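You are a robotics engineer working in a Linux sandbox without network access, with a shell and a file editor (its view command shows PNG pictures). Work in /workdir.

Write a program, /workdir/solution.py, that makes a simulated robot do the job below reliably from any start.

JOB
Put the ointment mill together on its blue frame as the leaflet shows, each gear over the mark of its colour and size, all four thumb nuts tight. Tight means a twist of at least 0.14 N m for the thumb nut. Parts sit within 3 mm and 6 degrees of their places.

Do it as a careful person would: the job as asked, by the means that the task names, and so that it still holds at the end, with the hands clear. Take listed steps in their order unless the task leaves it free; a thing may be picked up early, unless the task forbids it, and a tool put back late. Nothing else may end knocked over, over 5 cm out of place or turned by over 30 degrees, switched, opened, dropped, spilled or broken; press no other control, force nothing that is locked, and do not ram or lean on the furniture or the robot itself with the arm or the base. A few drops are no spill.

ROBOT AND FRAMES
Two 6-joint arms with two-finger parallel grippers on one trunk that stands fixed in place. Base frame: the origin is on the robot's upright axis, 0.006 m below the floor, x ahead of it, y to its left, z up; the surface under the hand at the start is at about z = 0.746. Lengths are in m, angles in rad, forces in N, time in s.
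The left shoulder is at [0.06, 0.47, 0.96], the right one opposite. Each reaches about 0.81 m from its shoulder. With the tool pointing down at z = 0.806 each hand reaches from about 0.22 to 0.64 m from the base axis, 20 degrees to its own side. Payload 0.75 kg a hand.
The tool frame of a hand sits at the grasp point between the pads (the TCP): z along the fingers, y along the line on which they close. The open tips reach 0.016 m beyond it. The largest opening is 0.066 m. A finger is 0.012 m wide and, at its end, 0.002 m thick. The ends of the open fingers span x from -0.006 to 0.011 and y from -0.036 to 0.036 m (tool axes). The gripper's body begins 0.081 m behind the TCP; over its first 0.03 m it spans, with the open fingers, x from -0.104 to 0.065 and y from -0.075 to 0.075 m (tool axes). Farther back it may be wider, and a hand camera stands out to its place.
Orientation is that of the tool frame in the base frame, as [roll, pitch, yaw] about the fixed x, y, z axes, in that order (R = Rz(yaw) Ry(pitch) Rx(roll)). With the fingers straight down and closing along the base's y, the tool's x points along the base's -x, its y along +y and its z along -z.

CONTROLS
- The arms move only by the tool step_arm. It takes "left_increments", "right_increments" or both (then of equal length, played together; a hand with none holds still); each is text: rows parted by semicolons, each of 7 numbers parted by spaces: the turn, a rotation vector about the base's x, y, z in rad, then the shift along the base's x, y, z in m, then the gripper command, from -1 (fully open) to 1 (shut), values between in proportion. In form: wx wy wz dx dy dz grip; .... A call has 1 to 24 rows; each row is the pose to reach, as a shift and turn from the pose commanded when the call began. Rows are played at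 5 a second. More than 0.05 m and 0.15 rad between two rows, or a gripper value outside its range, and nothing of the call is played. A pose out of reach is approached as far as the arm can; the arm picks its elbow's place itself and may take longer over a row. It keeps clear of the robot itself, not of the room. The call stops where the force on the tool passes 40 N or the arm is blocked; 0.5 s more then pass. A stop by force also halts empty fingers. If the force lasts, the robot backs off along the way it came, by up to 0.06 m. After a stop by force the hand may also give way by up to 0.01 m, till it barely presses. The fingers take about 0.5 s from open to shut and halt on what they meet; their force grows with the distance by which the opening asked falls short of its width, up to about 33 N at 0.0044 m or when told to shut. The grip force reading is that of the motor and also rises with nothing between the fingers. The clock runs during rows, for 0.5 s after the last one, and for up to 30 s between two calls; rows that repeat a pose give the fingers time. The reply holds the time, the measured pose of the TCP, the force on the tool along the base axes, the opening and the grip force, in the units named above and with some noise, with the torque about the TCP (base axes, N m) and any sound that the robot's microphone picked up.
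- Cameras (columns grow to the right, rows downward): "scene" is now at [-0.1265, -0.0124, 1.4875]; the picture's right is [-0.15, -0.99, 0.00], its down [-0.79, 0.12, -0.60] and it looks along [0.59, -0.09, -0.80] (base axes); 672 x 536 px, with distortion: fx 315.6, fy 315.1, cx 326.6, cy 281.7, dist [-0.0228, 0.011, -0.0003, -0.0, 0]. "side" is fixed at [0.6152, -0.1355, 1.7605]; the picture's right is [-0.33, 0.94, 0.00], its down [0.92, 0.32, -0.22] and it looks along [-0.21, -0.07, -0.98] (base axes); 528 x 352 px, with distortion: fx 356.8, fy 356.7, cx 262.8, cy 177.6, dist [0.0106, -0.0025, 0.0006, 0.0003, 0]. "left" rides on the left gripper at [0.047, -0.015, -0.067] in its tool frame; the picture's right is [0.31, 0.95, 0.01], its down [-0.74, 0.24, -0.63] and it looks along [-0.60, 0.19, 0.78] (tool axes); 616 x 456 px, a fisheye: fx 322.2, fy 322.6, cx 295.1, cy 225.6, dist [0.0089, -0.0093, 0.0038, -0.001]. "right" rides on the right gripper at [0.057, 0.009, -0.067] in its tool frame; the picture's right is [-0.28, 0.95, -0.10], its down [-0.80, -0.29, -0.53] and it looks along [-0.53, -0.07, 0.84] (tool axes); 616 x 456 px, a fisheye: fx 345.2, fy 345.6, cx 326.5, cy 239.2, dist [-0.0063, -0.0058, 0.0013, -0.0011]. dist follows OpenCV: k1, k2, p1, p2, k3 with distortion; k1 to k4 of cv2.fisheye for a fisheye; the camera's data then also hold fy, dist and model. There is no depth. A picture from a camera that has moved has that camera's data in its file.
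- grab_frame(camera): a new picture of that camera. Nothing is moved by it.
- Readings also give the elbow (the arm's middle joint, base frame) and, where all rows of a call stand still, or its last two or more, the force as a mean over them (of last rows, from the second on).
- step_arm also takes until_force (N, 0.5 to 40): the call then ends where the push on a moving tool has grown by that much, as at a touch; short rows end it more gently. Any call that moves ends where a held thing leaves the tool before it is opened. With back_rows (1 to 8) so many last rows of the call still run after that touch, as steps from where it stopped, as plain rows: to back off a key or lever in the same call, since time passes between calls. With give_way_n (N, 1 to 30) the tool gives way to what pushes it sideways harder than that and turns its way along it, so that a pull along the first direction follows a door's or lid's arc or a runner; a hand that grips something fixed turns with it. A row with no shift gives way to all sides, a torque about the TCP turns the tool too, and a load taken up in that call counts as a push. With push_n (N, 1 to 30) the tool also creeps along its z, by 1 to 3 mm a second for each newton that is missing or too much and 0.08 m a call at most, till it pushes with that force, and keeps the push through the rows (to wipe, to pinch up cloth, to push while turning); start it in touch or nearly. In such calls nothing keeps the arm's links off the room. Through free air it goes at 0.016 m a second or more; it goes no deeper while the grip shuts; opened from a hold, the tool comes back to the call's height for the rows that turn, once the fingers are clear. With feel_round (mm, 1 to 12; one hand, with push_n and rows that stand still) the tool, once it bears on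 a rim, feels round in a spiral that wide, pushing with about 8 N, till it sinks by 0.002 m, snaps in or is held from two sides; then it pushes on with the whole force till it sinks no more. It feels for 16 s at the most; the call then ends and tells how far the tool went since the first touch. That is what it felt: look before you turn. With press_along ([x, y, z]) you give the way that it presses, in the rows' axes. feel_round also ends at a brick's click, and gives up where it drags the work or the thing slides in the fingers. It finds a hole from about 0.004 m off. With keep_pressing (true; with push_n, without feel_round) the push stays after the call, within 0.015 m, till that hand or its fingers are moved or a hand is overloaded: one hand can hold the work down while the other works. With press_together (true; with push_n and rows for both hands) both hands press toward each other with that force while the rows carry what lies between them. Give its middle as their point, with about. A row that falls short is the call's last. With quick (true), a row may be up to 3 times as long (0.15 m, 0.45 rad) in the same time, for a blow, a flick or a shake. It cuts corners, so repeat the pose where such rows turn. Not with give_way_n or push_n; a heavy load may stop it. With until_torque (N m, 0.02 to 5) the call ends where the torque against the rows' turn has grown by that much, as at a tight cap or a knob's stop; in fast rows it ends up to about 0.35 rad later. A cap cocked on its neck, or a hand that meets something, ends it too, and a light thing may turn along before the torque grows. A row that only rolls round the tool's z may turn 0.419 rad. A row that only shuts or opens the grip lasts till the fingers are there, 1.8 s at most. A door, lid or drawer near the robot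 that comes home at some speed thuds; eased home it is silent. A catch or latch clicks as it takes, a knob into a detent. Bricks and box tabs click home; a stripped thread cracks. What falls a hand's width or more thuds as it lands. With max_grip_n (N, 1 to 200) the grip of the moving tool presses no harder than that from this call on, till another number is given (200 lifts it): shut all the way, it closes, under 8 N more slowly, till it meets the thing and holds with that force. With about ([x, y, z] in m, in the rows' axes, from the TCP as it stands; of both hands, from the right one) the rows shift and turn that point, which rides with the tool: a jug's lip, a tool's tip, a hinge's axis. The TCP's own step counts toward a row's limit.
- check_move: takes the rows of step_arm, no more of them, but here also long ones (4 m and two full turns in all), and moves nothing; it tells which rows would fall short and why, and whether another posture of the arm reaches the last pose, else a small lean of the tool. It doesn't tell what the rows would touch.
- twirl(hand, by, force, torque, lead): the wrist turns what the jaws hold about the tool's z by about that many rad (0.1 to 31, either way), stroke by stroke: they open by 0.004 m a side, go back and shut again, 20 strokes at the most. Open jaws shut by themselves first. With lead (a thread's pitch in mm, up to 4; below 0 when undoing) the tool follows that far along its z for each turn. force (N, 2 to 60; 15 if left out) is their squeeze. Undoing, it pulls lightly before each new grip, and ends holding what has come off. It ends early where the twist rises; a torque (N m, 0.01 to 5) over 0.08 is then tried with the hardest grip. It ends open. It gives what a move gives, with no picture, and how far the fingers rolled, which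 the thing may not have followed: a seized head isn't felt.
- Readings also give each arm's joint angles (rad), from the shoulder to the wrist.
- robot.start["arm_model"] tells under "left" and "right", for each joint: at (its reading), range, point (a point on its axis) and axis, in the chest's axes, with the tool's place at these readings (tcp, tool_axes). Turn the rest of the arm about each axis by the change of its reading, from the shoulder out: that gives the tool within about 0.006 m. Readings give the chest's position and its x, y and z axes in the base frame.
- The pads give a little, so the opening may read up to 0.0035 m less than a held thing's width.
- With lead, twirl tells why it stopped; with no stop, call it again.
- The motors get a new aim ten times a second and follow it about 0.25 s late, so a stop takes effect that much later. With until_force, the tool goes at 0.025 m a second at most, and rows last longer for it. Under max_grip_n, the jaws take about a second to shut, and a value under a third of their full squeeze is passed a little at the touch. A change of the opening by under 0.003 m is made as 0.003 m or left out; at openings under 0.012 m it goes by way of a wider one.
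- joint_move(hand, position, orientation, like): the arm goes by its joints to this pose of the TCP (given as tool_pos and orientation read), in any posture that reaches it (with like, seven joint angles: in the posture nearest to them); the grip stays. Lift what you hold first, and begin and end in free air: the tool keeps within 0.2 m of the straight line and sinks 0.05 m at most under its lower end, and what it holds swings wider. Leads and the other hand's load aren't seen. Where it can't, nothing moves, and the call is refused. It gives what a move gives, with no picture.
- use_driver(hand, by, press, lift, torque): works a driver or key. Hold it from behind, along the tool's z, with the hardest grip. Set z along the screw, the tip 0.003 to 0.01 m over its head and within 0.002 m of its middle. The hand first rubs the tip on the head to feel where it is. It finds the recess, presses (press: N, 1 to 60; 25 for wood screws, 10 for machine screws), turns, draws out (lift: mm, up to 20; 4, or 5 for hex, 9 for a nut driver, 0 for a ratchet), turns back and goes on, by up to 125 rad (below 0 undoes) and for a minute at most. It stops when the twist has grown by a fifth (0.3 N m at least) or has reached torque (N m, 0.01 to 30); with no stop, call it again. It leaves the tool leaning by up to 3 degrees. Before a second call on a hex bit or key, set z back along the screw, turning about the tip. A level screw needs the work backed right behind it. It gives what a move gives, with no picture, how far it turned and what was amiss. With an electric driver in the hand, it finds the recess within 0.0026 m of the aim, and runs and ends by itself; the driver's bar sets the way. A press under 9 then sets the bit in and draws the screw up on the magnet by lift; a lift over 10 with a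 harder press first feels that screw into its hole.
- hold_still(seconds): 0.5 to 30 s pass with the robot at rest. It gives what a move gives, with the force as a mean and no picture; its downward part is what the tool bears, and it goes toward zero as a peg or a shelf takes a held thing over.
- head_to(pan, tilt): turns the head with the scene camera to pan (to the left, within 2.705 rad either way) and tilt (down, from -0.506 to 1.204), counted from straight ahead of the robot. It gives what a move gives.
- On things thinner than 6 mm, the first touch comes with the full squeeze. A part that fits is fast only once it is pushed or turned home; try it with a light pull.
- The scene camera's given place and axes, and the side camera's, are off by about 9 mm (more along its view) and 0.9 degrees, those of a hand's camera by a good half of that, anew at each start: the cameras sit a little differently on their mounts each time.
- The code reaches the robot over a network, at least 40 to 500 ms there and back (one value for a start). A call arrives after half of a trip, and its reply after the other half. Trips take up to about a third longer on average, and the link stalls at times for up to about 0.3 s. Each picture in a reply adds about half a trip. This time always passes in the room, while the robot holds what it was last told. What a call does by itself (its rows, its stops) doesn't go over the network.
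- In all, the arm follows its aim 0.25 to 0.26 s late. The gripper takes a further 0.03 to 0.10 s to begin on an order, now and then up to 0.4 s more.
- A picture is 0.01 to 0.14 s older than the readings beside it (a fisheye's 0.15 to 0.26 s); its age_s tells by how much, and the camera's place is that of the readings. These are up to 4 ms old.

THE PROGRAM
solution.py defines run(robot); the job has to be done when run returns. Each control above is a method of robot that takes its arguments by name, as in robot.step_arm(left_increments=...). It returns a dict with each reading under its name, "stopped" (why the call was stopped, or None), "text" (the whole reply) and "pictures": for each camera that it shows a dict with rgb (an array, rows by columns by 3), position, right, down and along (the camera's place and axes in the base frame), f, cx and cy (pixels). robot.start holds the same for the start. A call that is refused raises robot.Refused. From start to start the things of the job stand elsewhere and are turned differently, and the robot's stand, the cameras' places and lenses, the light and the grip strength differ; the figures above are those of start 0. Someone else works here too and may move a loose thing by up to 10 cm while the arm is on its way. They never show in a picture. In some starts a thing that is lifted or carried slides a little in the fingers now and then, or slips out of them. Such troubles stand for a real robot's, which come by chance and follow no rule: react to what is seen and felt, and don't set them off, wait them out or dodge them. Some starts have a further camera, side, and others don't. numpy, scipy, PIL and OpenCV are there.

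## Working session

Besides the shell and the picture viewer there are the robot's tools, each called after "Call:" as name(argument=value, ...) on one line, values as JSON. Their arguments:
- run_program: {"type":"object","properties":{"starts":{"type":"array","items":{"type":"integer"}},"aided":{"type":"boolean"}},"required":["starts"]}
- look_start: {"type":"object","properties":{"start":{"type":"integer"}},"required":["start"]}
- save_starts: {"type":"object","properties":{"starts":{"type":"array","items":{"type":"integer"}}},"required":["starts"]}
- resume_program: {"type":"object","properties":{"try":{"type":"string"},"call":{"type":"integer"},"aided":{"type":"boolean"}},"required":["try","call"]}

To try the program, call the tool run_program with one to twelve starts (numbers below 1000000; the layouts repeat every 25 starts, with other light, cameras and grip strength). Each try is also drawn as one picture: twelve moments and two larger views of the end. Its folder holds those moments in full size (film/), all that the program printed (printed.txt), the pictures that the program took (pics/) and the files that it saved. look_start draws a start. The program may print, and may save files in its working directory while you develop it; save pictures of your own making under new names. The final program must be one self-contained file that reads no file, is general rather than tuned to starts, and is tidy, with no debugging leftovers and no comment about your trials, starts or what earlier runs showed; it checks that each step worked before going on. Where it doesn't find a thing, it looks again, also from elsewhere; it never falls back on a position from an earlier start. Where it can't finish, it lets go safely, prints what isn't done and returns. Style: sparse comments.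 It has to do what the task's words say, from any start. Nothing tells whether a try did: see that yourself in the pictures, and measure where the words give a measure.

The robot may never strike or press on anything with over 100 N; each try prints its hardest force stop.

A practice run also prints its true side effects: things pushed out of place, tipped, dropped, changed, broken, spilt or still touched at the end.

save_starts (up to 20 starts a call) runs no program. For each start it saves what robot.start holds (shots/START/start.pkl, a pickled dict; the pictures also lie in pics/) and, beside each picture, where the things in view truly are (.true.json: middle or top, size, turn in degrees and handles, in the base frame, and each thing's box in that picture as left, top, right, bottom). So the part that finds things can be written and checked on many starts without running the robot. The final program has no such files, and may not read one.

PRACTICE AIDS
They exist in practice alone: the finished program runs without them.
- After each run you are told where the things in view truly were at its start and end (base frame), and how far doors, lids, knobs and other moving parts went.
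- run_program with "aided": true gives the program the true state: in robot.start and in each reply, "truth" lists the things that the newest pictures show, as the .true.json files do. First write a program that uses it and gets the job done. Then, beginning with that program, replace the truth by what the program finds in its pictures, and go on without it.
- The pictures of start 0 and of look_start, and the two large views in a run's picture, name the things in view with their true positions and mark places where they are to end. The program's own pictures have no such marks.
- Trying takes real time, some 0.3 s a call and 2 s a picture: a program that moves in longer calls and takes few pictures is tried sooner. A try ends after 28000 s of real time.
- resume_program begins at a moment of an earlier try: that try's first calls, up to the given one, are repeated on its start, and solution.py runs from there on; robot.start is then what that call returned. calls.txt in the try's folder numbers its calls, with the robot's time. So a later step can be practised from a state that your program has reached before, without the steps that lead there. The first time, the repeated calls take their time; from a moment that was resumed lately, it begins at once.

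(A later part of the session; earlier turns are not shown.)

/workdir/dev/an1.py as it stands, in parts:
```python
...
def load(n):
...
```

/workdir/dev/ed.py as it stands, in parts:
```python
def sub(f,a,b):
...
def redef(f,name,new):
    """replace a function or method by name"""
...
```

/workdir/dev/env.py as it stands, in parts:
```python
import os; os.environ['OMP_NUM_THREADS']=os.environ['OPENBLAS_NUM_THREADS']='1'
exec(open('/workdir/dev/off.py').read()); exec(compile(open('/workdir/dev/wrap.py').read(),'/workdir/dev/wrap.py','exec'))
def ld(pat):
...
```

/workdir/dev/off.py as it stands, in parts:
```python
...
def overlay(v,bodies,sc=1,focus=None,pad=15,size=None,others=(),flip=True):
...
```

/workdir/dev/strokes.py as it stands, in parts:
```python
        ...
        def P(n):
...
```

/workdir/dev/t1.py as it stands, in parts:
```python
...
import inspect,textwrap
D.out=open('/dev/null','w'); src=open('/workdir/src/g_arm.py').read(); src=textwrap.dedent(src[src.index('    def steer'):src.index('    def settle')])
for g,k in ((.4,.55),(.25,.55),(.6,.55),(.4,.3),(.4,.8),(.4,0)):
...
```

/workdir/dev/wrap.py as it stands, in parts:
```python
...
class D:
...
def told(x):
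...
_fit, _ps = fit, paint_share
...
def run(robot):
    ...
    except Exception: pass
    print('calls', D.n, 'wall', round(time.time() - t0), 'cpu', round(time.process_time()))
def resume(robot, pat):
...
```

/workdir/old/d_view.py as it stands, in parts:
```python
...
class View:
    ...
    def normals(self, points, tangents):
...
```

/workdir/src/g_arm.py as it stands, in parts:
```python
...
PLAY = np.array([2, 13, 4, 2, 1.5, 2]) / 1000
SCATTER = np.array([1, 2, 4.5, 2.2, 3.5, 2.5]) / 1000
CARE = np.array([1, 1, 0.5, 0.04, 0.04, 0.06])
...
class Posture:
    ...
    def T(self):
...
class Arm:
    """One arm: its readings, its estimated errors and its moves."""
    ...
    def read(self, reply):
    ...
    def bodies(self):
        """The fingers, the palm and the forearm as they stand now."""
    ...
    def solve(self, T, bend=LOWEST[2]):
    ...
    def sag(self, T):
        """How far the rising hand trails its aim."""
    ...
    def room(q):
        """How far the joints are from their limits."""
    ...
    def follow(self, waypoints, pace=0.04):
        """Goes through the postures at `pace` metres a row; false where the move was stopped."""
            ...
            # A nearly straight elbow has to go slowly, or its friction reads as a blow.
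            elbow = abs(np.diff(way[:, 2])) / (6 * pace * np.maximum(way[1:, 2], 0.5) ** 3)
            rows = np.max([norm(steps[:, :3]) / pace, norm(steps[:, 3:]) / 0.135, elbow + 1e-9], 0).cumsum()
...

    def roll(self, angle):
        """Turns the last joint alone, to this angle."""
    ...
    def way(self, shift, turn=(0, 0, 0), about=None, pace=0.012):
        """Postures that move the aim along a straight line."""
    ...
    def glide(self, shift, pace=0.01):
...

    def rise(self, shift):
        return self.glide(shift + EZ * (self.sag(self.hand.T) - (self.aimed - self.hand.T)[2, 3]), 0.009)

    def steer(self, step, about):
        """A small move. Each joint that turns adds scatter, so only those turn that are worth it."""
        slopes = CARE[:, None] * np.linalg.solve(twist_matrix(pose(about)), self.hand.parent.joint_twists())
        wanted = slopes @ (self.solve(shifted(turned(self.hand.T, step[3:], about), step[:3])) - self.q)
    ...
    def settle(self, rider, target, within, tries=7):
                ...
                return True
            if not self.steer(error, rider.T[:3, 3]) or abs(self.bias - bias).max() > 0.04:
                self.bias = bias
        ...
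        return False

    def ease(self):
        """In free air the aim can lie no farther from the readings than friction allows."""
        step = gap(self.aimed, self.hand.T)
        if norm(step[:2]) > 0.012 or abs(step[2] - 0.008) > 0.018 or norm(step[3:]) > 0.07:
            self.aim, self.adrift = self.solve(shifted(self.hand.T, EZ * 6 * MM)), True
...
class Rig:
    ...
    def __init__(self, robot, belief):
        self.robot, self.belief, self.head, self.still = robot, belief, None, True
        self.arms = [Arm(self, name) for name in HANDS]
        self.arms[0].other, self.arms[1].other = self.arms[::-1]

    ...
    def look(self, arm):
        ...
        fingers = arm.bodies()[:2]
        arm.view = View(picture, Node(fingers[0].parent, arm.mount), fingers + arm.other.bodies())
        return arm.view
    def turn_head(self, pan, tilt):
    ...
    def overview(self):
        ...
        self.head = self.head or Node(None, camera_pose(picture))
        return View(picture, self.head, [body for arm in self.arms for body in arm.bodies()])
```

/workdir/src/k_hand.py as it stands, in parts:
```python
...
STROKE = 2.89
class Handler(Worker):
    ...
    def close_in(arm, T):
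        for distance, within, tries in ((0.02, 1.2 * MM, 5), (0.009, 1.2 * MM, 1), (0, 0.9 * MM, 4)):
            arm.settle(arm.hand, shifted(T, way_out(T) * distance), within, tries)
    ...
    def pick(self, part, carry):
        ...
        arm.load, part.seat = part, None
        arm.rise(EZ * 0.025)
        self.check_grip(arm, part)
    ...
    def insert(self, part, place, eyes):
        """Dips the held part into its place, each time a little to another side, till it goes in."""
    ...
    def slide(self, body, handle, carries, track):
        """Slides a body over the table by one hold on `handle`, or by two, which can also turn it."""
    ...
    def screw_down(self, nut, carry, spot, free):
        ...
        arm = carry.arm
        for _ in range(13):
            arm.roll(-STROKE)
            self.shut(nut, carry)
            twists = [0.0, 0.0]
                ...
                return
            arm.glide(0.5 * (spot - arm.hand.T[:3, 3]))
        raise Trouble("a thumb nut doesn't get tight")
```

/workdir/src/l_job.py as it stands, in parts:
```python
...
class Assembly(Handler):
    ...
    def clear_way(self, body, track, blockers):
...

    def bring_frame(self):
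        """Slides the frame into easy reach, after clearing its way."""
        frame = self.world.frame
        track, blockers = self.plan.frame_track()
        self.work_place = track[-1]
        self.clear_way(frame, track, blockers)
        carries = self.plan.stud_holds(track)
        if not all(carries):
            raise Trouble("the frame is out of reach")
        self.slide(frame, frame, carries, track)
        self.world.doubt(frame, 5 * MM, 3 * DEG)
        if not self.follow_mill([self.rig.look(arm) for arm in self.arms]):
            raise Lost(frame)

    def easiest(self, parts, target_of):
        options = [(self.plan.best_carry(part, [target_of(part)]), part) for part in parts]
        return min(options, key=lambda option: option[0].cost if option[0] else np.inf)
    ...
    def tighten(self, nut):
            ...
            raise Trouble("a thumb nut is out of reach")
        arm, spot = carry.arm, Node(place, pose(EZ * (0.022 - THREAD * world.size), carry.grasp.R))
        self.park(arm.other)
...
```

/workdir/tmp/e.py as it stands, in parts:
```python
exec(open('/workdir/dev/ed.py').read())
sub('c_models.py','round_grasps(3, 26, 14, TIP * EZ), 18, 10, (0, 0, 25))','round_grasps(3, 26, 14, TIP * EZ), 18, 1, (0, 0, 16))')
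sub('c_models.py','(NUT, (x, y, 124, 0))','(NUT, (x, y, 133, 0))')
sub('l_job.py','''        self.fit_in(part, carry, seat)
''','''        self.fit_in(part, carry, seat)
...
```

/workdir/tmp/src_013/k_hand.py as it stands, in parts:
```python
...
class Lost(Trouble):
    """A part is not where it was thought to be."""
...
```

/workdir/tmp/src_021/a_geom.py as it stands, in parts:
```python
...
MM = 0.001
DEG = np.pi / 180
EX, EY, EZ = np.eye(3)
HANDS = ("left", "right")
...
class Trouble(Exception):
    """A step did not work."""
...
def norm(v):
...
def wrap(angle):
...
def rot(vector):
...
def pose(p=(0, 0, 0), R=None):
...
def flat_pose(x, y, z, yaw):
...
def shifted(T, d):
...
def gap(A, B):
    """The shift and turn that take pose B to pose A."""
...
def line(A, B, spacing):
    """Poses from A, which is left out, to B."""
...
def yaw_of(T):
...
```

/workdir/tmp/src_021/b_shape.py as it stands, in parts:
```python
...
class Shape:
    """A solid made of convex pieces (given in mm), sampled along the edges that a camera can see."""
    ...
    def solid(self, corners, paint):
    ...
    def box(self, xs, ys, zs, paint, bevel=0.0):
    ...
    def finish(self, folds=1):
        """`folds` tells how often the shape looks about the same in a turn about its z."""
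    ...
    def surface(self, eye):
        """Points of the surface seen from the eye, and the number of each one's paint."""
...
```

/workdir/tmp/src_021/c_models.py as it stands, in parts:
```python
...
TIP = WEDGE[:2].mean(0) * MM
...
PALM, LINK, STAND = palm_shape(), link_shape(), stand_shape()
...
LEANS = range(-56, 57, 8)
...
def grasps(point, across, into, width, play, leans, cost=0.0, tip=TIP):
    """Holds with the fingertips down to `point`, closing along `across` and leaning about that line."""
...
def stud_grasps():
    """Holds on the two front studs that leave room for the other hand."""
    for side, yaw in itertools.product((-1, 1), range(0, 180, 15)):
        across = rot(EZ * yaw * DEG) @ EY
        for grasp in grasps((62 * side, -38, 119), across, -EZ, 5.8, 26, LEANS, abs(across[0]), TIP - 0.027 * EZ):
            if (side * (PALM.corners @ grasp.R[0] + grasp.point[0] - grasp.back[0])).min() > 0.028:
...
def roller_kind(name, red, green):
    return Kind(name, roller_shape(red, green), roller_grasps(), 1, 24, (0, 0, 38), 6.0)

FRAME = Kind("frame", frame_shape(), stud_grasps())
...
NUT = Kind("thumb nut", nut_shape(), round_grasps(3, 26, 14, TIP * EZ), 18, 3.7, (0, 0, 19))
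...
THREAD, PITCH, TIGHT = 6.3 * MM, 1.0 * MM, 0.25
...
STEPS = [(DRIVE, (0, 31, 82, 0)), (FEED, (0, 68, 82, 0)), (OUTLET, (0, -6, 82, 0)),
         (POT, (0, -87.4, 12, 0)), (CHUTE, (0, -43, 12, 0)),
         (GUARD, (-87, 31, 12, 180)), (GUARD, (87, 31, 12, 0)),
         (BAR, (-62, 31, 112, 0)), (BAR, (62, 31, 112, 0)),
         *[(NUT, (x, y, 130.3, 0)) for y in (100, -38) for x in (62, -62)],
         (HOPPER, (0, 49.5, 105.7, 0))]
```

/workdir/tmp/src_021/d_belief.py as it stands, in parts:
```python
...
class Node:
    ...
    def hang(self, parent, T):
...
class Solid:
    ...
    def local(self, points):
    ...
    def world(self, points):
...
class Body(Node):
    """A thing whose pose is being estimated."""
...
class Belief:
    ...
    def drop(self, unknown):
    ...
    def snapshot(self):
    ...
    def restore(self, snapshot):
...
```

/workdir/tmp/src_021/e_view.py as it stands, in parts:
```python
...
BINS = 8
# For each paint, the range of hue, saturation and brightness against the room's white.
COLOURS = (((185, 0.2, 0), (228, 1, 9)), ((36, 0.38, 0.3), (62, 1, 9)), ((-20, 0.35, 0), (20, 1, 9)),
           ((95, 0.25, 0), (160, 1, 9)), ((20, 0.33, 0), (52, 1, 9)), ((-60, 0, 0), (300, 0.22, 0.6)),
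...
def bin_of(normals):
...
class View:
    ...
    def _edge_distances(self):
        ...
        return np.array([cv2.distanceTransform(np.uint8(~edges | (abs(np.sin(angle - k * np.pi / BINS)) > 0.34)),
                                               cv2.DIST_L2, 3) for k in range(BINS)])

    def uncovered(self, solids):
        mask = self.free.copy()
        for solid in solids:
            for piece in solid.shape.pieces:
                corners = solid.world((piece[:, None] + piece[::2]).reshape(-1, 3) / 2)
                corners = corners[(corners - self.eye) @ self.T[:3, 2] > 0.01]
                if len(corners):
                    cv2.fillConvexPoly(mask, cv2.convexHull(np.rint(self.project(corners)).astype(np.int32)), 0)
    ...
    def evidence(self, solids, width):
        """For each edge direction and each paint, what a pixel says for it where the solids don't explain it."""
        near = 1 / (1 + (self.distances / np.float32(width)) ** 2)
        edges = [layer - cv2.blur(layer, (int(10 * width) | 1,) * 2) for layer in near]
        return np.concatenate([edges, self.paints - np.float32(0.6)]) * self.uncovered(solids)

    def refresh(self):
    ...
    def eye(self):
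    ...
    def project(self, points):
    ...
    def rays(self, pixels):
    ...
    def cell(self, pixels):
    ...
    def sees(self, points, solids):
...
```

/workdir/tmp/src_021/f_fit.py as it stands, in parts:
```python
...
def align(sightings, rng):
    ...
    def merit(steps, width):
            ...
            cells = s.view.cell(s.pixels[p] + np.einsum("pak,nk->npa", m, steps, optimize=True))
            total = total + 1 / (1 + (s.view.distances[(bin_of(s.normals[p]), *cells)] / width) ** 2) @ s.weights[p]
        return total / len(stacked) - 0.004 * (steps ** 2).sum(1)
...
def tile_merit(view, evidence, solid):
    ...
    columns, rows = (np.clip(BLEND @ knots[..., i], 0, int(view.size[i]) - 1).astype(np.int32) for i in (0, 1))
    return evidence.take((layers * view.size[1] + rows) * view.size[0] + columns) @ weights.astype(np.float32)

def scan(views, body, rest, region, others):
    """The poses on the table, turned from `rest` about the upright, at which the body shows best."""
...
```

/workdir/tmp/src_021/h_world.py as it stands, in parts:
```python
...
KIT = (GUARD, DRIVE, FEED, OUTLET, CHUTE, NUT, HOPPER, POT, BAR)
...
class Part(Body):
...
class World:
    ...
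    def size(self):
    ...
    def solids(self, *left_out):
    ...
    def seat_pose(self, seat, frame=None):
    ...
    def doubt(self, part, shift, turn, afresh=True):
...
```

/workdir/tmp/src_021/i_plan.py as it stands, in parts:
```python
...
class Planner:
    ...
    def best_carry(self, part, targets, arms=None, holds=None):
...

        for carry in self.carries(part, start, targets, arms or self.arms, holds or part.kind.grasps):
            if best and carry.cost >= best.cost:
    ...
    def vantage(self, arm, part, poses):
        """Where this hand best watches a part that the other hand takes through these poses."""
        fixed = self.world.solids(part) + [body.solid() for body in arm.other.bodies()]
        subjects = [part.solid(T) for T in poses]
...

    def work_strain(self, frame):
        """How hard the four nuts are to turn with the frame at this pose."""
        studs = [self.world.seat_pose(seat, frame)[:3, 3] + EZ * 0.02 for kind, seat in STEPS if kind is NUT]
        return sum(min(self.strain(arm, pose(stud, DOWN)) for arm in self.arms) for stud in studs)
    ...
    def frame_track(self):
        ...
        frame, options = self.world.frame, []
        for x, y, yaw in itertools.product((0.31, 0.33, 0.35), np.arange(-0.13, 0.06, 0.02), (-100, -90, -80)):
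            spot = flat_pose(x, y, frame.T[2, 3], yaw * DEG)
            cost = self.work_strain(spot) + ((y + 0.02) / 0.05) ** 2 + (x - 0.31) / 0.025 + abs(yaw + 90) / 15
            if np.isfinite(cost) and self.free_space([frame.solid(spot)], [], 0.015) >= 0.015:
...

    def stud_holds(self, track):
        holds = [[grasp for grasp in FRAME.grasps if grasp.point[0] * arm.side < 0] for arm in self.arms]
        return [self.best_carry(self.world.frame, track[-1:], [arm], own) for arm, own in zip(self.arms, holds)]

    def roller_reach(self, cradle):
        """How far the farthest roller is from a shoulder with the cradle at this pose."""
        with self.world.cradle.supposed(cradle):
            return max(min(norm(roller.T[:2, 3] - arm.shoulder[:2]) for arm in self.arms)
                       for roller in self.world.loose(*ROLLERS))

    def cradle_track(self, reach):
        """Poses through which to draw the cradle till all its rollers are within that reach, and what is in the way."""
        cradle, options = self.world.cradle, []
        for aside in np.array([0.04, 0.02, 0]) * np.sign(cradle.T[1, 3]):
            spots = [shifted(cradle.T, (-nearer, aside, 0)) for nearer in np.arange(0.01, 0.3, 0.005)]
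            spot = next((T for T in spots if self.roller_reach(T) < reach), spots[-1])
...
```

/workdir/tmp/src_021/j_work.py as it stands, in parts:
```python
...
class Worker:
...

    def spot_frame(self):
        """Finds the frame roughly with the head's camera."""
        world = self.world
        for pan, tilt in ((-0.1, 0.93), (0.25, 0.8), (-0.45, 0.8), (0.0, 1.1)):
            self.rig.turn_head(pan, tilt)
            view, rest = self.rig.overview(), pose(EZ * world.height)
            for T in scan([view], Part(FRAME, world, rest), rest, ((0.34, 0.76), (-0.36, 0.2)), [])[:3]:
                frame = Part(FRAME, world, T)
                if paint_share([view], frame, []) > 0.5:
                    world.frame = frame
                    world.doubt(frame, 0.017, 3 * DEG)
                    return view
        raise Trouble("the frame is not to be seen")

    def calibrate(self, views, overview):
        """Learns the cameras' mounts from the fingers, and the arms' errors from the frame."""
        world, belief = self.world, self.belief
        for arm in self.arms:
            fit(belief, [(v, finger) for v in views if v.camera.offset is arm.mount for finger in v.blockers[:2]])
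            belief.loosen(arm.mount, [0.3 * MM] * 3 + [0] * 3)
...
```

```bash
cd /workdir
cat src/a_geom.py | sed -n '1,110p' | grep -E "^def |^[A-Z_, ]+ =|^class |^import|^from" ; cat src/b_shape.py; python3 - <<'EOF'
exec(open('/workdir/dev/env.py').read())
for d in ['021_start8','022_start9','022_start5','022_start10','022_start1']:
    job,a,k=ld(d+'/st/*calibrate*'); v=a[1]; w=job.world
    if d.endswith('t5'): w.frame.hang(w.table,flat_pose(.49,-.014,.74,-86*DEG))
    _fit(w.belief,[(v,w.frame)])
    smooth = cv2.GaussianBlur(v.rgb.astype(np.float32), (0, 0), 1) + 1
    pixels = smooth[::4, ::4].reshape(-1, 3); pixels = pixels[pixels.max(1) >= 0.7 * np.percentile(pixels.max(1), 90)]; paleness = pixels.min(1) / pixels.max(1)
    hsv = cv2.cvtColor(smooth / np.median(pixels[paleness >= min(0.75, np.median(paleness))], 0), cv2.COLOR_RGB2HSV)
    s=w.frame.solid(); P,pa=s.shape.surface(s.local(v.refresh().eye)); H=hsv[v.cell(v.project(s.world(P[pa==0])))]
    print(d,np.percentile(H[:,0],[10,50,90]),np.percentile(H[:,1]*100,[10,50,90]))
EOF
```

```text
import contextlib
import copy
import itertools
from collections import namedtuple
import cv2
import numpy as np
from scipy.spatial import ConvexHull
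from scipy.spatial.transform import Rotation
MM = 0.001
DEG = np.pi / 180
EX, EY, EZ = np.eye(3)
HANDS = ("left", "right")
OTHER = {"left": "right", "right": "left"}
class Trouble(Exception):
def norm(v):
def unit(v):
def capped(v, length):
def wrap(angle):
def rot(vector):
def rotvec(R):
def pose(p=(0, 0, 0), R=None):
    T = np.eye(4)
def flat_pose(x, y, z, yaw):
def inv(T):
def apply(T, points):
def shifted(T, d):
def nudged(T, step):
def turned(T, vector, point):
    R = rot(vector)
def gap(A, B):
def line(A, B, spacing):
def yaw_of(T):
def tilt_of(T):
def swing(a, b):
# ---------------------------------------------------------------- shapes

PAINTS = ("blue", "yellow", "red", "green", "brass", "black", "white", "steel")


class Shape:
    """A solid made of convex pieces (given in mm), sampled along the edges that a camera can see."""

    def __init__(self, spacing=3.0, creases=0.5):
        self.spacing, self.creases = spacing, creases
        self.pieces, self.planes, self.paints, self.rows, self.wire = [], [], [], [], []

    def _sample(self, centres, tangents, n1=0.0, n2=0.0, radius=0.0, side=0.0, piece=-1, weight=1.0):
        rows = np.zeros((len(centres), 16))
        rows[:, 0:3], rows[:, 3:6], rows[:, 6:9], rows[:, 9:12] = centres, tangents, n1, n2
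        rows[:, 12:] = radius, side, piece, weight
        self.rows.append(rows)

    def _between(self, a, b, spacing=None):
        count = max(1, round(norm(b - a) / (spacing or self.spacing)))
        return a + (np.arange(count)[:, None] + 0.5) / count * (b - a)

    def _spokes(self, axis, radius, count=None):
        count = count or max(12, round(2 * np.pi * radius / self.spacing))
        u = unit(np.cross(axis, np.eye(3)[np.argmin(abs(axis))]))
        angle = np.arange(count)[:, None] * 2 * np.pi / count
        return np.cos(angle) * u + np.sin(angle) * np.cross(axis, u)

    def solid(self, corners, paint):
        hull = ConvexHull(corners)
        self.pieces.append(hull.points[hull.vertices])
        self.planes.append(np.unique(hull.equations.round(5), axis=0))
        self.paints.append(paint)
        edges = [(*hull.points[np.intersect1d(hull.simplices[i], hull.simplices[j])], *hull.equations[[i, j], :3])
                 for i, neighbours in enumerate(hull.neighbors) for j in neighbours[neighbours > i]
                 if hull.equations[i, :3] @ hull.equations[j, :3] < 0.97]
        self.wire += [self.pieces[-1]] + [self._between(a, b, 5.0) for a, b, _, _ in edges]
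        return edges

    def block(self, corners, paint, bevel=0.0):
        for a, b, n1, n2 in self.solid(np.array(corners, float), paint):
            if norm(b - a) > 3.1:
                centres = self._between(a, b) - bevel * (n1 + n2) / (1 + n1 @ n2)
                self._sample(centres, unit(b - a), n1, n2, bevel, piece=len(self.pieces) - 1)

    def box(self, xs, ys, zs, paint, bevel=0.0):
        self.block(list(itertools.product(xs, ys, zs)), paint, bevel)

    def prism(self, xs, outline, paint, bevel=0.0):
        self.block([(x, y, z) for x in xs for y, z in outline], paint, bevel)

    def drum(self, a, b, radius, paint, bevel=0.0, weight=1.0, rims=(True, True)):
        a, b = np.array(a, float), np.array(b, float)
        axis = unit(b - a)
        rim = radius * self._spokes(axis, radius, 16 if radius > 8 else 8)
        self.solid(np.vstack([a + rim, b + rim]), paint)
        piece = len(self.pieces) - 1
        for side in (-1, 1):
            self._sample(self._between(a + bevel * axis, b - bevel * axis), axis, radius=radius, side=side,
                         piece=piece, weight=weight)
        spokes = self._spokes(axis, radius)
        for end, out, wanted in zip((a, b), (-axis, axis), rims):
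            if wanted:
                self._sample(end - bevel * out + (radius - bevel) * spokes, np.cross(axis, spokes), spokes, out,
                             bevel, piece=piece, weight=weight)

    def ring(self, centre, axis, radius, weight=1.0):
        spokes = self._spokes(axis, radius)
        self._sample(np.array(centre) + radius * spokes, np.cross(axis, spokes), axis, axis, weight=weight)

    def patch(self, xs, ys, z):
        corners = np.array([(xs[0], ys[0], z), (xs[1], ys[0], z), (xs[1], ys[1], z), (xs[0], ys[1], z)], float)
        for a, b in zip(corners, np.roll(corners, 1, 0)):
            self._sample(self._between(a, b), unit(b - a), EZ, EZ)

    def finish(self, folds=1):
        """`folds` tells how often the shape looks about the same in a turn about its z."""
        self.folds = folds
        self.first = np.cumsum([0] + [len(p) for p in self.planes[:-1]])
        self.faces = np.vstack(self.planes) * [1, 1, 1, MM]
        self.pieces = [p * MM for p in self.pieces]
        self.corners = np.vstack(self.pieces)
        self.corners = self.corners[ConvexHull(self.corners).vertices]
        self.middle = (self.corners.min(0) + self.corners.max(0)) / 2
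        self.half = self.corners.max(0) - self.middle
        self.reach = norm(self.corners - self.middle).max()
        rows = np.vstack(self.rows)
        rows[:, [0, 1, 2, 12]] *= MM
        rows = rows[self._is_crease(rows)]
        self.centre, self.tangent, self.n1, self.n2 = (rows[:, i:i + 3] for i in (0, 3, 6, 9))
        self.radius, self.side, self.piece, self.weight = rows[:, 12:].T
        wire = np.vstack(self.wire) * MM
        self.wire = wire[self.distance(wire) > -0.2 * MM]
        self.inside = self._inside()
        return self

    def _inside(self):
        """Points inside the pieces, a fair share of them for each paint."""
        rng, points = np.random.default_rng(0), []
        sizes = np.array([np.prod(np.sort(np.ptp(piece, axis=0))[1:]) for piece in self.pieces])
        for paint in sorted(set(self.paints)):
            chance = sizes * (np.array(self.paints) == paint)
            for i in rng.choice(len(sizes), round(6 + 30 * chance.sum() / sizes.sum()), p=chance / chance.sum()):
                points.append(rng.dirichlet(np.full(len(self.pieces[i]), 3 / len(self.pieces[i]))) @ self.pieces[i])
        return np.array(points)

    def _is_crease(self, rows):
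        """False for edges that lie inside the solid or in a flat joint between two pieces."""
        n1, n2 = rows[:, 6:9], rows[:, 9:12]
        corner = rows[:, :3] + rows[:, 12:13] * (n1 + n2) / (1 + (n1 * n2).sum(1, keepdims=True))
        across = np.cross(rows[:, 3:6], n1)
        filled = sum((self.distance(corner + 0.1 * MM * (np.cos(a) * n1 + np.sin(a) * across)) < 0).astype(int)
                     for a in (np.arange(24) + 0.5) * np.pi / 12)
        return (rows[:, 13] != 0) | (rows[:, 14] < 0) | ((filled != 12) & (filled < 23))

    def distance(self, points):
        """About how far points lie outside the solid (below 0 inside)."""
        height = points @ self.faces[:, :3].T + self.faces[:, 3]
        return np.maximum.reduceat(height, self.first, axis=1).min(1)

    def crossings(self, eye, points, grow):
        """For each point and piece, where the line from the eye enters the piece (0 to 1, or infinity)."""
        start = self.faces[:, :3] @ eye + self.faces[:, 3] - grow
        rate = (points - eye) @ self.faces[:, :3].T
        rate[abs(rate) < 1e-12] = 1e-12
        t = -start / rate
        enter = np.maximum.reduceat(np.where(rate < 0, t, 0), self.first, axis=1)
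        leave = np.minimum.reduceat(np.where(rate > 0, t, 1), self.first, axis=1)
        return np.where(np.maximum(enter, 0) < np.minimum(leave, 1), enter, np.inf)

    def surface(self, eye):
        """Points of the surface seen from the eye, and the number of each one's paint."""
        enter = self.crossings(eye, self.inside, 0.1 * MM)
        paints = np.array([PAINTS.index(paint) for paint in self.paints])
        return eye + enter.min(1, keepdims=True) * (self.inside - eye), paints[enter.argmin(1)]

    def outline(self, eye):
        """The edge points seen from the eye: places, tangents and weights."""
        sight = eye - self.centre
        sight -= (sight * self.tangent).sum(1, keepdims=True) * self.tangent
        lean = np.minimum(self.radius / np.maximum(norm(sight), 1e-9), 1)[:, None]
        sight = unit(sight)
        front1, front2 = (sight * self.n1).sum(1), (sight * self.n2).sum(1)
        bisector = unit(self.n1 + self.n2)
        out = np.cross(self.tangent, sight)
        out *= np.where(self.side != 0, self.side, np.sign((out * bisector).sum(1)))[:, None]
        out = out * np.sqrt(1 - lean ** 2) + sight * lean
        contour = (self.side != 0) | (front1 * front2 < 0)
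        points = self.centre + self.radius[:, None] * np.where(contour[:, None], out, bisector)
        weight = self.weight * np.where(contour | (self.piece < 0), 1, self.creases)
        seen = np.flatnonzero(((contour & (lean[:, 0] < 0.9)) | (np.minimum(front1, front2) > 0.1)) & (weight > 0))
        hidden = np.isfinite(self.crossings(eye, points[seen] + 0.6 * MM * sight[seen], -0.4 * MM))
        hidden &= self.piece[seen, None] != np.arange(len(self.pieces))
        seen = seen[~hidden.any(1)]
        return points[seen], self.tangent[seen], weight[seen]


021_start8 [206.5 212.6 222.5] [13.3 25.3 48.7]
022_start9 [203.6 210.2 221.2] [ 9.1 25.1 44.4]
022_start5 [198.7 201.8 204.5] [26.6 39.  56.1]
022_start10 [206.9 207.8 209.1] [21.7 37.5 56. ]
022_start1 [193.8 197.5 199. ] [19.3 27.9 50. ]
```

```bash
cd /workdir && python3 - <<'EOF'
import sys; sys.path.insert(0,'dev')
from ed import *
sub('e_view.py','((185, 0.2, 0), (228, 1, 9))','((178, 0.12, 0), (238, 1, 9))')
sub('e_view.py','cv2.DIST_L2, 3) for k in range(BINS)])','cv2.DIST_L2, 3).clip(0, 200) for k in range(BINS)], np.float16)')
sub('e_view.py','near = 1 / (1 + (self.distances / np.float32(width)) ** 2)','near = 1 / (1 + (np.float32(self.distances) / np.float32(width)) ** 2)')
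sub('e_view.py','return np.concatenate([edges, self.paints - np.float32(0.6)]) * self.uncovered(solids)','return np.float16(np.concatenate([edges, self.paints - np.float32(0.6)]) * self.uncovered(solids))')
sub('f_fit.py','''            total = total + 1 / (1 + (s.view.distances[(bin_of(s.normals[p]), *cells)] / width) ** 2) @ s.weights[p]''','''            distances = np.float32(s.view.distances[(bin_of(s.normals[p]), *cells)])
            total = total + 1 / (1 + (distances / width) ** 2) @ s.weights[p]''')
sub('f_fit.py','return evidence.take((layers * view.size[1] + rows) * view.size[0] + columns) @ weights.astype(np.float32)','return np.float32(evidence.take((layers * view.size[1] + rows) * view.size[0] + columns)) @ np.float32(weights)')
# stand hides
sub('g_arm.py','''        self.arms = [Arm(self, name) for name in HANDS]
''','''        self.arms, self.stand = [Arm(self, name) for name in HANDS], Body("stand", STAND, None, np.eye(4))
''')
sub('g_arm.py','fingers + arm.other.bodies())','fingers + arm.other.bodies() + [self.stand])')
sub('g_arm.py','[body for arm in self.arms for body in arm.bodies()])','[body for arm in self.arms for body in arm.bodies()] + [self.stand])')
sub('i_plan.py','fixed = self.world.solids(part) + [body.solid() for body in arm.other.bodies()]','fixed = self.world.solids(part) + [body.solid() for body in arm.other.bodies() + [arm.rig.stand]]')
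redef('j_work.py','spot_frame','''
    def spot_frame(self):
        """Finds the frame roughly with the head's camera."""
        world, rest = self.world, pose(EZ * self.world.height)
        frame = Part(FRAME, world, rest)
        for pan, tilt, least in ((-0.1, 0.93, 0.72), (0.25, 0.8, 0.7), (-0.45, 0.8, 0.65), (0.0, 0.95, 0.5)):
            self.rig.turn_head(pan, tilt)
            view = self.rig.overview()
            world.doubt(frame, 8 * MM, 3 * DEG)
            before = self.belief.snapshot()
            if world.track(frame, [view], least, scan([view], frame, rest, ((0.34, 0.76), (-0.36, 0.2)), [])[:10]):
                (x, y), yaw = frame.T[:2, 3], yaw_of(frame.T)
                self.belief.restore(before)
                frame.hang(world.table, flat_pose(x, y, world.height, yaw))
                world.doubt(frame, 0.017, 3 * DEG)
                world.frame = frame
                return view
        raise Trouble("the frame is not to be seen")
''')
# stud holds
sub('c_models.py','''    for side, yaw in itertools.product((-1, 1), range(0, 180, 15)):
        across = rot(EZ * yaw * DEG) @ EY
        for grasp in grasps((62 * side, -38, 119), across, -EZ, 5.8, 26, LEANS, abs(across[0]), TIP - 0.027 * EZ):''','''    for side, yaw, lean in itertools.product((-1, 1), range(0, 180, 15), LEANS):
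        across, depth = rot(EZ * yaw * DEG) @ EY, min(0.026, 0.03 * np.cos(lean * DEG))
        for grasp in grasps((62 * side, -38, 119), across, -EZ, 5.8, 26, [lean], abs(across[0]), TIP - depth * EZ):''')
redef('i_plan.py','stud_holds','''
    def stud_holds(self, track):
        """A hold for each hand, and as much of the track as they can follow."""
        def follows(arm, grasp):
            postures = (arm.solve(T @ self.hold(grasp)) for T in track[::-2])
            return grasp.point[0] * arm.side < 0 and all(q[4] > 0.35 and arm.room(q) > 0.03 for q in postures)

        while track:
            carries = [self.best_carry(self.world.frame, track[-1:], [arm], [g for g in FRAME.grasps if follows(arm, g)])
                       for arm in self.arms]
            if all(carries):
                return carries, track
            track = track[:len(track) * 2 // 3]
        raise Trouble("the frame is out of reach")
''')
sub('i_plan.py','holds or part.kind.grasps):','part.kind.grasps if holds is None else holds):')
sub('i_plan.py','''    def work_strain(self, frame):
        """How hard the four nuts are to turn with the frame at this pose."""
        studs = [self.world.seat_pose(seat, frame)[:3, 3] + EZ * 0.02 for kind, seat in STEPS if kind is NUT]''','''    def work_strain(self, frame, margin):
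        """How hard the four nuts are to turn with the frame at this pose, or by the margin farther off."""
        studs = [self.world.seat_pose(seat, frame)[:3, 3] + (margin, 0, 0.02) for kind, seat in STEPS if kind is NUT]''')
sub('i_plan.py','cost = self.work_strain(spot) + ((y','cost = self.work_strain(spot, 0.016) + ((y')
sub('i_plan.py','itertools.product((0.31, 0.33, 0.35), np.arange(-0.13, 0.06, 0.02), (-100, -90, -80))','itertools.product((0.305, 0.32, 0.34), np.arange(-0.13, 0.06, 0.01), (-100, -90, -80))')
redef('l_job.py','bring_frame','''
    def bring_frame(self):
        """Slides the frame into easy reach, after clearing its way."""
        frame = self.world.frame
        for _ in range(4):
            if frame.T[0, 3] < 0.37 and np.isfinite(self.plan.work_strain(frame.T, 8 * MM)):
                return
            track, blockers = self.plan.frame_track()
            self.work_place = track[-1]
            self.clear_way(frame, track, blockers)
            self.slide(frame, frame, *self.plan.stud_holds(track))
            self.world.doubt(frame, 5 * MM, 3 * DEG)
            if not self.follow_mill([self.rig.look(arm) for arm in self.arms]):
                raise Lost(frame)
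        raise Trouble("the frame doesn't come into reach")
''')
# lifting
sub('c_models.py','(0, 0, 38), 6.0)','(0, 0, 38), 13.0)')
redef('g_arm.py','rise','''
    def rise(self, shift):
        """A straight move upward, aimed ahead by as much as the rising joints trail."""
        trail = RISING + RISING_LOADED * (self.load.kind.weight if self.load else 0)
        return self.follow([self.solve(T) + trail for T in line(self.hand.T, shifted(self.hand.T, shift), 0.009)], 0.012)
''')
sub('g_arm.py','SCATTER = np','RISING, RISING_LOADED = np.array([[0, -33, -12, 0, 0, 0], [0, -1.3, -0.8, 0, 0, 0]]) / 1000\nSCATTER = np')
sub('g_arm.py','''        step = gap(self.aimed, self.hand.T)
        if norm(step[:2]) > 0.012 or abs(step[2] - 0.008) > 0.018 or norm(step[3:]) > 0.07:''','''        step = gap(self.aimed, self.hand.T)
        if norm(step[:2]) > 0.02 or not -0.01 < step[2] < self.sag(self.hand.T) + 0.016 or norm(step[3:]) > 0.09:''')
sub('g_arm.py','elbow = abs(np.diff(way[:, 2])) / (6 * pace * np.maximum(way[1:, 2], 0.5) ** 3)','elbow = abs(np.diff(way[:, 1:3], axis=0)).sum(1) / (4 * pace * np.maximum(way[1:, 2], 0.55) ** 3)')
sub('k_hand.py','arm.rise(EZ * 0.025)','arm.rise(EZ * 0.022)')
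# nut heights
sub('l_job.py','pose(EZ * (0.022 - THREAD * world.size), carry.grasp.R))','pose(EZ * (0.027 - THREAD * world.size), carry.grasp.R))')
sub('k_hand.py','''        for _ in range(13):
            arm.roll(-STROKE)
''','''        for stroke in range(13):
            arm.roll(-STROKE)
            error = spot - EZ * min(stroke, 5) * 0.8 * MM - arm.hand.T[:3, 3]
            if norm(error * (1, 1, 0.6)) > 1.8 * MM:
                arm.glide(0.7 * error)
''')
sub('k_hand.py','''                return
            arm.glide(0.5 * (spot - arm.hand.T[:3, 3]))
''','''                return
''')
EOF
cat > tmp/t2.py <<'EOF'
exec(open('dev/env.py').read())
job,a,k=ld('022_start6/st/0411*mill*'); v=a[0][1]; st=Body("stand", STAND, None, np.eye(4))
s=Shape(5.0); s.box((0, 172), (-500, 500), (740, 835), "black"); s.finish(); st.shape=s
ims=[overlay(v,[st]),cv2.resize(overlay(job.world.overview,[st]),(572,456))]
cv2.imwrite('tmp/m.png',np.hstack(ims))
EOF
python3 tmp/t2.py; cat dev/fake.py | head -70
```

```text
# offline dry run of the planning with true poses and an ideal robot (no pictures)
exec(open('/workdir/dev/env.py').read())
KN={'mill frame':FRAME,'drive roller':DRIVE,'feed roller':FEED,'outlet roller':OUTLET,'clamp bar':BAR,'gear guard':GUARD,'hopper':HOPPER,'outlet chute':CHUTE,'catch pot':POT,'thumb nut':NUT}
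class Fake:
    class Refused(Exception): pass
    def joint_move(s,hand,position,orientation,like): s.cmd[hand]=pose(position,Rotation.from_euler('xyz',orientation).as_matrix()); return s.r
    def __init__(s,n): s.cmd={}; s.rng=np.random.default_rng(n); s.start=pickle.load(open(f'/workdir/shots/{n}/start.pkl','rb')); s.r=dict(s.start,stopped=None,text='',left_wrist_force=[0,0,0],right_wrist_force=[0,0,0])
    def step_arm(s,**k):
        D.n+=1
        for h in HANDS:
            if h+'_increments' in k:
                R=np.array([r.split() for r in k[h+'_increments'].split(';')],float); r=R[-1]; D.t+=.2*len(R)+.7
                d=np.diff(np.vstack([np.zeros(7),R]),axis=0); assert norm(d[:,3:6]).max()<.05 and len(R)<=24 and abs(r[6])<=1
                sh=np.array([.06,.47*(1 if h=='left' else -1),.96]); T=pose(s.r[h+'_tool_pos'],Rotation.from_euler('xyz',s.r[h+'_orientation']).as_matrix()); q=joints_for(sh,T); C=s.cmd.get(h,T)
                for row,dd in zip(R,d):
                    if abs(dd[:6]).max()<1e-7: continue
                    s.cmd[h]=nudged(C,np.roll(row[:6],3)); u=joints_for(sh,nudged(s.cmd[h],s.rng.normal(size=6)*np.repeat([.55e-3,2.5e-3],3)),.1)-q-np.array([.7,-20,-10,0,0,.7])*1e-3
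                    b=np.array([1.8,14,3,1.5,1,1.5])*1e-3; q=q+np.where(abs(u)>b+np.array([1,2,5,2.5,4,3])*1e-3,u-np.sign(u)*b,0)
                T=links(sh,q)[-1]; s.r[h+'_tool_pos']=T[:3,3]; s.r[h+'_orientation']=Rotation.from_matrix(T[:3,:3]).as_euler('xyz')
                s.r[h+'_opening']=.033*(1-r[6]) if r[6]<1 else s.r[h+'_opening']-.01*(getattr(s,'g',0)<1); s.g=r[6]
        return s.r
    def hold_still(s,**k): return s.r
    head_to=hold_still
def fake(n,dx=0,dy=0):
    robot=Fake(n); D.job=job=Assembly(robot); w=job.world; T=things(n); f=[o for o in T if o['name']=='mill frame'][0]; D.n=D.t=0
    w.scale.value=np.array([sum(f['size'])/.576*.994]); w.table.offset.value=pose((.45,0,f['foot_top_z'][0]))
    for o in T:
        if o['name'] in KN:
            k=KN[o['name']]; P=shifted(truthT(o,w.size),(dx,dy,0))
            if k not in ROLLERS: P[2,3]=w.height
            if k is FRAME: w.frame=Part(k,w,P)
            else: w.parts.append(Part(k,w,P))
    pic=robot.start['pictures']; w.bound(View(pic['scene'],Node(None,shifted(camera_pose(pic['scene']),(dx,dy,0)))))
    for a in job.arms: a.view=View(pic[a.name],Node(a.hand,a.mount))
    job.rig.look=lambda a:a.view; job.sight=lambda *a:None; job.follow_mill=job.follow_load=lambda *a:True; Arm.holding=True; w.track=lambda *a:1
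    def sink(arm,target,floor,e=0): arm.settle(arm.load,shifted(target,EZ*max(floor,0)),MM); return max(floor,0)
    job.screw_down=lambda *a:None
    job.sink=sink
    for a in job.arms: job.park(a)
    return job
if __name__=='__main__':
    for n in eval(sys.argv[1]):
        if len(sys.argv)<3: D.out=open('/workdir/tmp/fake%d.txt'%n,'w')
        t=time.time(); job=fake(n); bad=[]
        try:
            print(n,[len(job.plan.tour(a,job.world.frame.T[:3,3]+EZ*.04,6)) for a in job.arms],end=' '); tr,bl=job.plan.frame_track(); print(told(tr[-1]),[b.name for b in bl],end=' ')
            job.bring_rollers(); job.bring_frame(); print(told(job.world.frame.T),gap(job.world.cradle.T,job.world.cradle_home)[:2]*1e3,end=" ")
            for k,seat in STEPS:
                try: job.complete(k,seat)
                except Trouble as e:
                    bad.append(str(e)); p=job.world.occupant(seat) or job.world.loose(k)[0]; p.hang(job.world.frame,job.world.seat_pose(seat)); p.seat=seat
                    for a in job.arms: a.load=None
            job.inspect(); job.withdraw()
        except Trouble as e: bad.append(str(e))
        print(bad,'sim',round(D.t),'cpu',round(time.time()-t),flush=True)
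```

View /workdir/tmp/m.png

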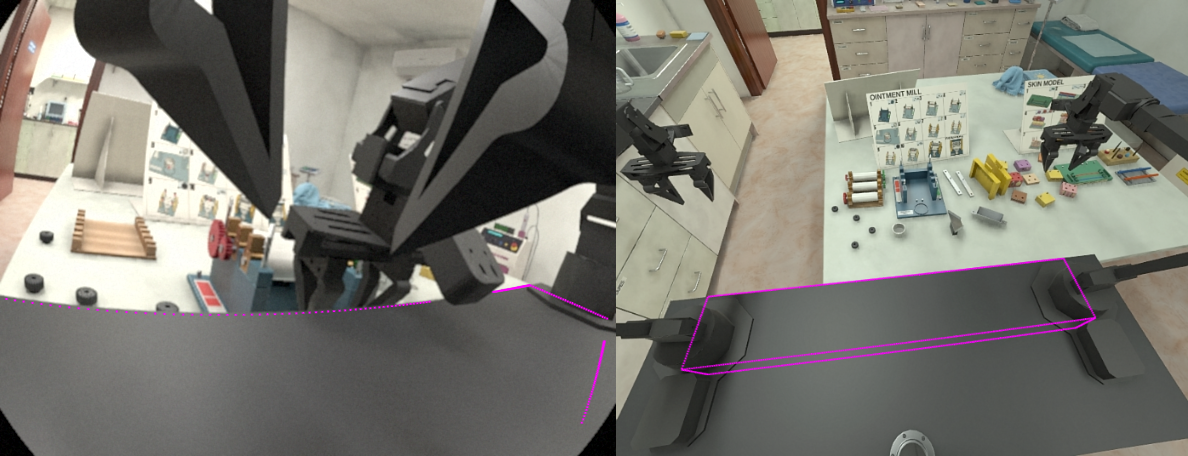

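```bash
cd /workdir && python3 - <<'EOF'
import sys; sys.path.insert(0,'dev')
from ed import *
redef('e_view.py','uncovered','''
    def uncovered(self, solids):
        rows, columns = np.mgrid[1:self.size[1]:3, 1:self.size[0]:3]
        far = self.eye + 2 * self.rays(np.c_[columns.ravel(), rows.ravel()])
        mask = cv2.resize(np.uint8(self.sees(far, solids).reshape(rows.shape)), self.size.tolist())
        return cv2.erode(mask * self.free, np.ones((3, 3), np.uint8))
''')
sub('c_models.py','s.box((0, 172), (-500, 500), (740, 835), "black")','s.box((0, 172), (-560, 560), (740, 835), "black")')
EOF
(python3 dev/fake.py "range(0,25,2)" > tmp/fa.txt 2>&1 &  python3 dev/fake.py "range(1,25,2)" > tmp/fb.txt 2>&1; wait); cat tmp/fa.txt tmp/fb.txt | sed 's/\[6, 6\] //; s/thumb nut/N/g; s/  */ /g' | cut -c1-150
```

```text
0 [ 305. -120. 746.]@-90 ['pot'] [ 305.8 -119.3 746. ]@-89 [-26. 39.5] [] sim 909 cpu 41
2 [305. -10. 733.]@-90 ['chute'] [304.5 -9.2 733. ]@-89 [-63.5 41.5] [] sim 928 cpu 37
4 [305. -10. 737.]@-90 ['chute', 'pot'] [305. -9.6 737. ]@-91 [-27.1 40.1] [] sim 911 cpu 38
6 [305. -90. 740.]@-90 ['chute', 'pot'] [305.5 -90. 740. ]@-89 [-74.1 41.4] [] sim 897 cpu 41
8 [320. -30. 744.]@-90 [] [320. -31.1 744. ]@-91 [0. 0.] [] sim 744 cpu 32
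10 [305. -90. 748.]@-90 ['pot', 'N', 'N'] [306.7 -89.1 748. ]@-89 [-10.6 39.7] [] sim 856 cpu 43
12 [305. -90. 749.]@-90 ['pot'] [306.5 -89.9 749. ]@-90 [-26.8 40.3] ["the left hand's fingers don't get to their place"] sim 757 cpu 34
14 [305. -10. 743.]@-90 ['pot'] [304.6 -10.2 743. ]@-90 [0. 0.] [] sim 847 cpu 34
16 [305. -90. 740.]@-90 [] [305.3 -90.5 740. ]@-90 [-101. 39.2] [] sim 865 cpu 32
18 [305. -30. 738.]@-90 ['chute', 'N'] [304.8 -31.9 738. ]@-91 [-10.1 40.3] [] sim 862 cpu 41
20 [305. -10. 740.]@-90 ['hopper', 'pot', 'N'] [305.4 -9.3 740. ]@-89 [-31.3 40. ] [] sim 923 cpu 43
22 [305. -10. 747.]@-90 ['pot'] [305.2 -9.3 747. ]@-90 [-25.1 40.9] [] sim 785 cpu 35
24 [305. -40. 730.]@-90 ['chute', 'pot'] [304.3 -39.3 730. ]@-89 [-78.7 40.2] [] sim 878 cpu 42
1 [305. -30. 737.]@-90 ['pot', 'N', 'N'] [305.7 -31.1 737. ]@-91 [-80.2 38.5] [] sim 905 cpu 39
3 [305. -30. 735.]@-90 ['pot'] [305.3 -31.1 735. ]@-90 [-85.4 40.6] [] sim 932 cpu 35
5 [305. -10. 749.]@-90 ['pot'] [304. -9.5 749. ]@-90 [0. 0.] [] sim 777 cpu 33
7 [305. -40. 748.]@-90 ['pot'] [304.4 -20.1 748. ]@-91 [-32.2 41.9] [] sim 838 cpu 36
9 [ 305. -100. 740.]@-90 ['pot', 'N', 'N'] [ 305.5 -101.4 740. ]@-90 [-11.2 40.2] [] sim 901 cpu 47
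11 [305. -30. 730.]@-90 ['pot'] [304.9 -98.5 730. ]@-90 [-49.8 41.3] [] sim 799 cpu 31
13 [305. -30. 743.]@-90 ['pot'] [305.9 -31.8 743. ]@-92 [-36.5 42.5] ["the right hand's fingers don't get to their place"] sim 822 cpu 34
15 [305. -90. 740.]@-90 ['chute'] [306.7 -89.9 740. ]@-90 [0. 0.] [] sim 776 cpu 37
17 [305. -40. 740.]@-90 ['pot'] [304.9 -39.5 740. ]@-89 [-12.5 39. ] [] sim 749 cpu 36
19 [305. -90. 737.]@-90 ['pot'] [304.1 -28.5 737. ]@-88 [-40.7 40.5] ["the left hand's fingers don't get to their place"] sim 951 cpu 38
21 [305. -10. 740.]@-90 ['chute', 'pot'] [305.7 -9.8 740. ]@-91 [0. 0.] ["the right hand can't get to its place"] sim 804 cpu 38
23 [305. 10. 732.]@-90 ['pot'] [304.4 9.4 732. ]@-91 [0. 0.] [] sim 892 cpu 36
```

```bash
cd /workdir && for n in 12 13 19 21; do grep -B5 -m1 TROUBLE tmp/fake$n.txt | sed 's/  */ /g' | cut -c1-130; echo; done
```

```text
 66 129 =travel left [586.3 142.1 842.3]@-11 [-6.2 2.6 7. 0.7 1.1 0. ]
 67 131 =settle True 1 [ 0.1 -0.9 1.1 -0.1 -0.5 -0.3] b [ 1 -17 -9 -1 1 1] q3 0.89
 68 132 =settle True 1 [-0.1 0.4 -0.2 -0. -0.8 -0. ] b [ 1 -16 -13 -2 5 1] q3 0.90
 69 133 =settle False 1 [ 1.2 -1.4 1.1 -0.5 -0.6 0.1] b [ 1 -16 -11 -1 6 1] q3 0.87
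 73 137 =settle False 4 [ 2.7 -1.2 3.3 -0.5 -1.2 0.2] b [ 1 -20 -8 -4 -1 6] q3 0.87
 73 137 TROUBLE reach_for the left hand's fingers don't get to their place

 260 464 =travel right [ 666.8 -338.9 908.1]@-23 [-6.8 -1.3 -9.2 -0.8 2.5 0. ]
 262 466 =settle True 2 [ 0.5 0.1 1.2 -0.5 0.7 -0.1] b [ 0 -23 -3 1 -5 0] q3 0.69
 263 468 =settle True 1 [-1. -0.1 -1.6 -0.3 0.8 0.2] b [ 1 -23 -4 -1 -5 3] q3 0.72
 264 469 =settle False 1 [ 0.2 0.2 2.1 -0.1 0.4 -0.3] b [ 1 -19 -9 -1 -1 0] q3 0.73
 268 473 =settle False 4 [1.7 1.9 3.4 0.1 0.5 0.2] b [ 1 -19 -7 0 -1 3] q3 0.73
 268 473 TROUBLE reach_for the right hand's fingers don't get to their place

 452 772 =travel right [ 330. -450. 1060.]@0 [ 1.5 0.1 -6.1 -0.2 2.5 0.2]
 453 774 =travel left [401.4 35.3 921.6]@0 [-4.8 5.4 5.4 0.7 0.5 -0. ]
 454 775 =settle True 1 [-0.1 -0.6 -1.2 0.9 0.7 -0. ] b [ 3 -17 -13 -2 0 3] q3 0.63
 455 777 =settle False 1 [-0.6 1.2 -4.3 1.1 0.6 -0. ] b [ 3 -17 -19 -2 4 3] q3 0.68
 459 781 =settle False 4 [ 1.8 -1.6 4.1 0.3 0.7 -0.1] b [ 1 -18 -13 -1 1 2] q3 0.67
 459 781 TROUBLE tighten the left hand's fingers don't get to their place

 206 372 =travel right [332.2 89.3 893.2]@-1 [-2.3 -6.6 0.9 -1.4 0.5 0.1]
 206 372 =vantage left [439.7 206.7 904.3]@178
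 207 376 =travel left [ 330. 450. 1060.]@0 [ 1.6 -0.5 -9. -0. 2.6 0. ]
 208 380 =travel left [439.7 206.7 904.3]@178 [-2.3 0.9 3.3 0.4 0.7 -0. ]
 208 380 insert guard . (right,left)
 213 387 TROUBLE settle the right hand can't get to its place
```

```bash
cd /workdir && python3 - <<'EOF'
import sys; sys.path.insert(0,'dev')
from ed import *
sub('k_hand.py','(0, 0.9 * MM, 4)):','(0, 0.9 * MM, 4), (0, 1.8 * MM, 4)):')
sub('g_arm.py','abs(self.bias - bias).max() > 0.04:','abs(self.bias - bias)[[0, 1, 2, 4]].max() > 0.04:')
sub('dev/wrap.py',"'cpu', round(time.process_time()))","'cpu', round(time.process_time()), 'MB', __import__('resource').getrusage(0).ru_maxrss // 1024)")
EOF
dev/mk.sh s1; python3 - <<'EOF'
exec(open('/workdir/dev/env.py').read())
job,a,k=ld('022_start5/st/*calibrate*'); w=job.world
job.rig.turn_head=lambda *a:None; job.rig.overview=lambda:a[1]; w.belief.drop(w.frame.offset); job.rig.stand=Body("stand", STAND, None, np.eye(4))
for v in a[0]+[a[1]]: v.blockers.append(job.rig.stand)
D.out=open('tmp/o.txt','w'); t=time.time(); job.spot_frame(); print(told(w.frame.T),time.time()-t); job.calibrate(*a); print(told(w.frame.T),w.size)
for kind in KIT: print(kind.name,len(w.find(kind,[a[1]]+a[0][12:]+a[0][:12:2],count=job.missing(kind))),end=' ')
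print(time.time()-t,__import__('resource').getrusage(0).ru_maxrss // 1024)
EOF
```

```text
[494.9 -15.4 740. ]@-86 8.137535095214844
[522.4 -31.8 748.6]@-85 0.9235537423396314
guard 2 drive roller 1 feed roller 1 outlet roller 1 chute 1 thumb nut 4 hopper 1 pot 1 clamp bar 2 69.33916521072388 508
```

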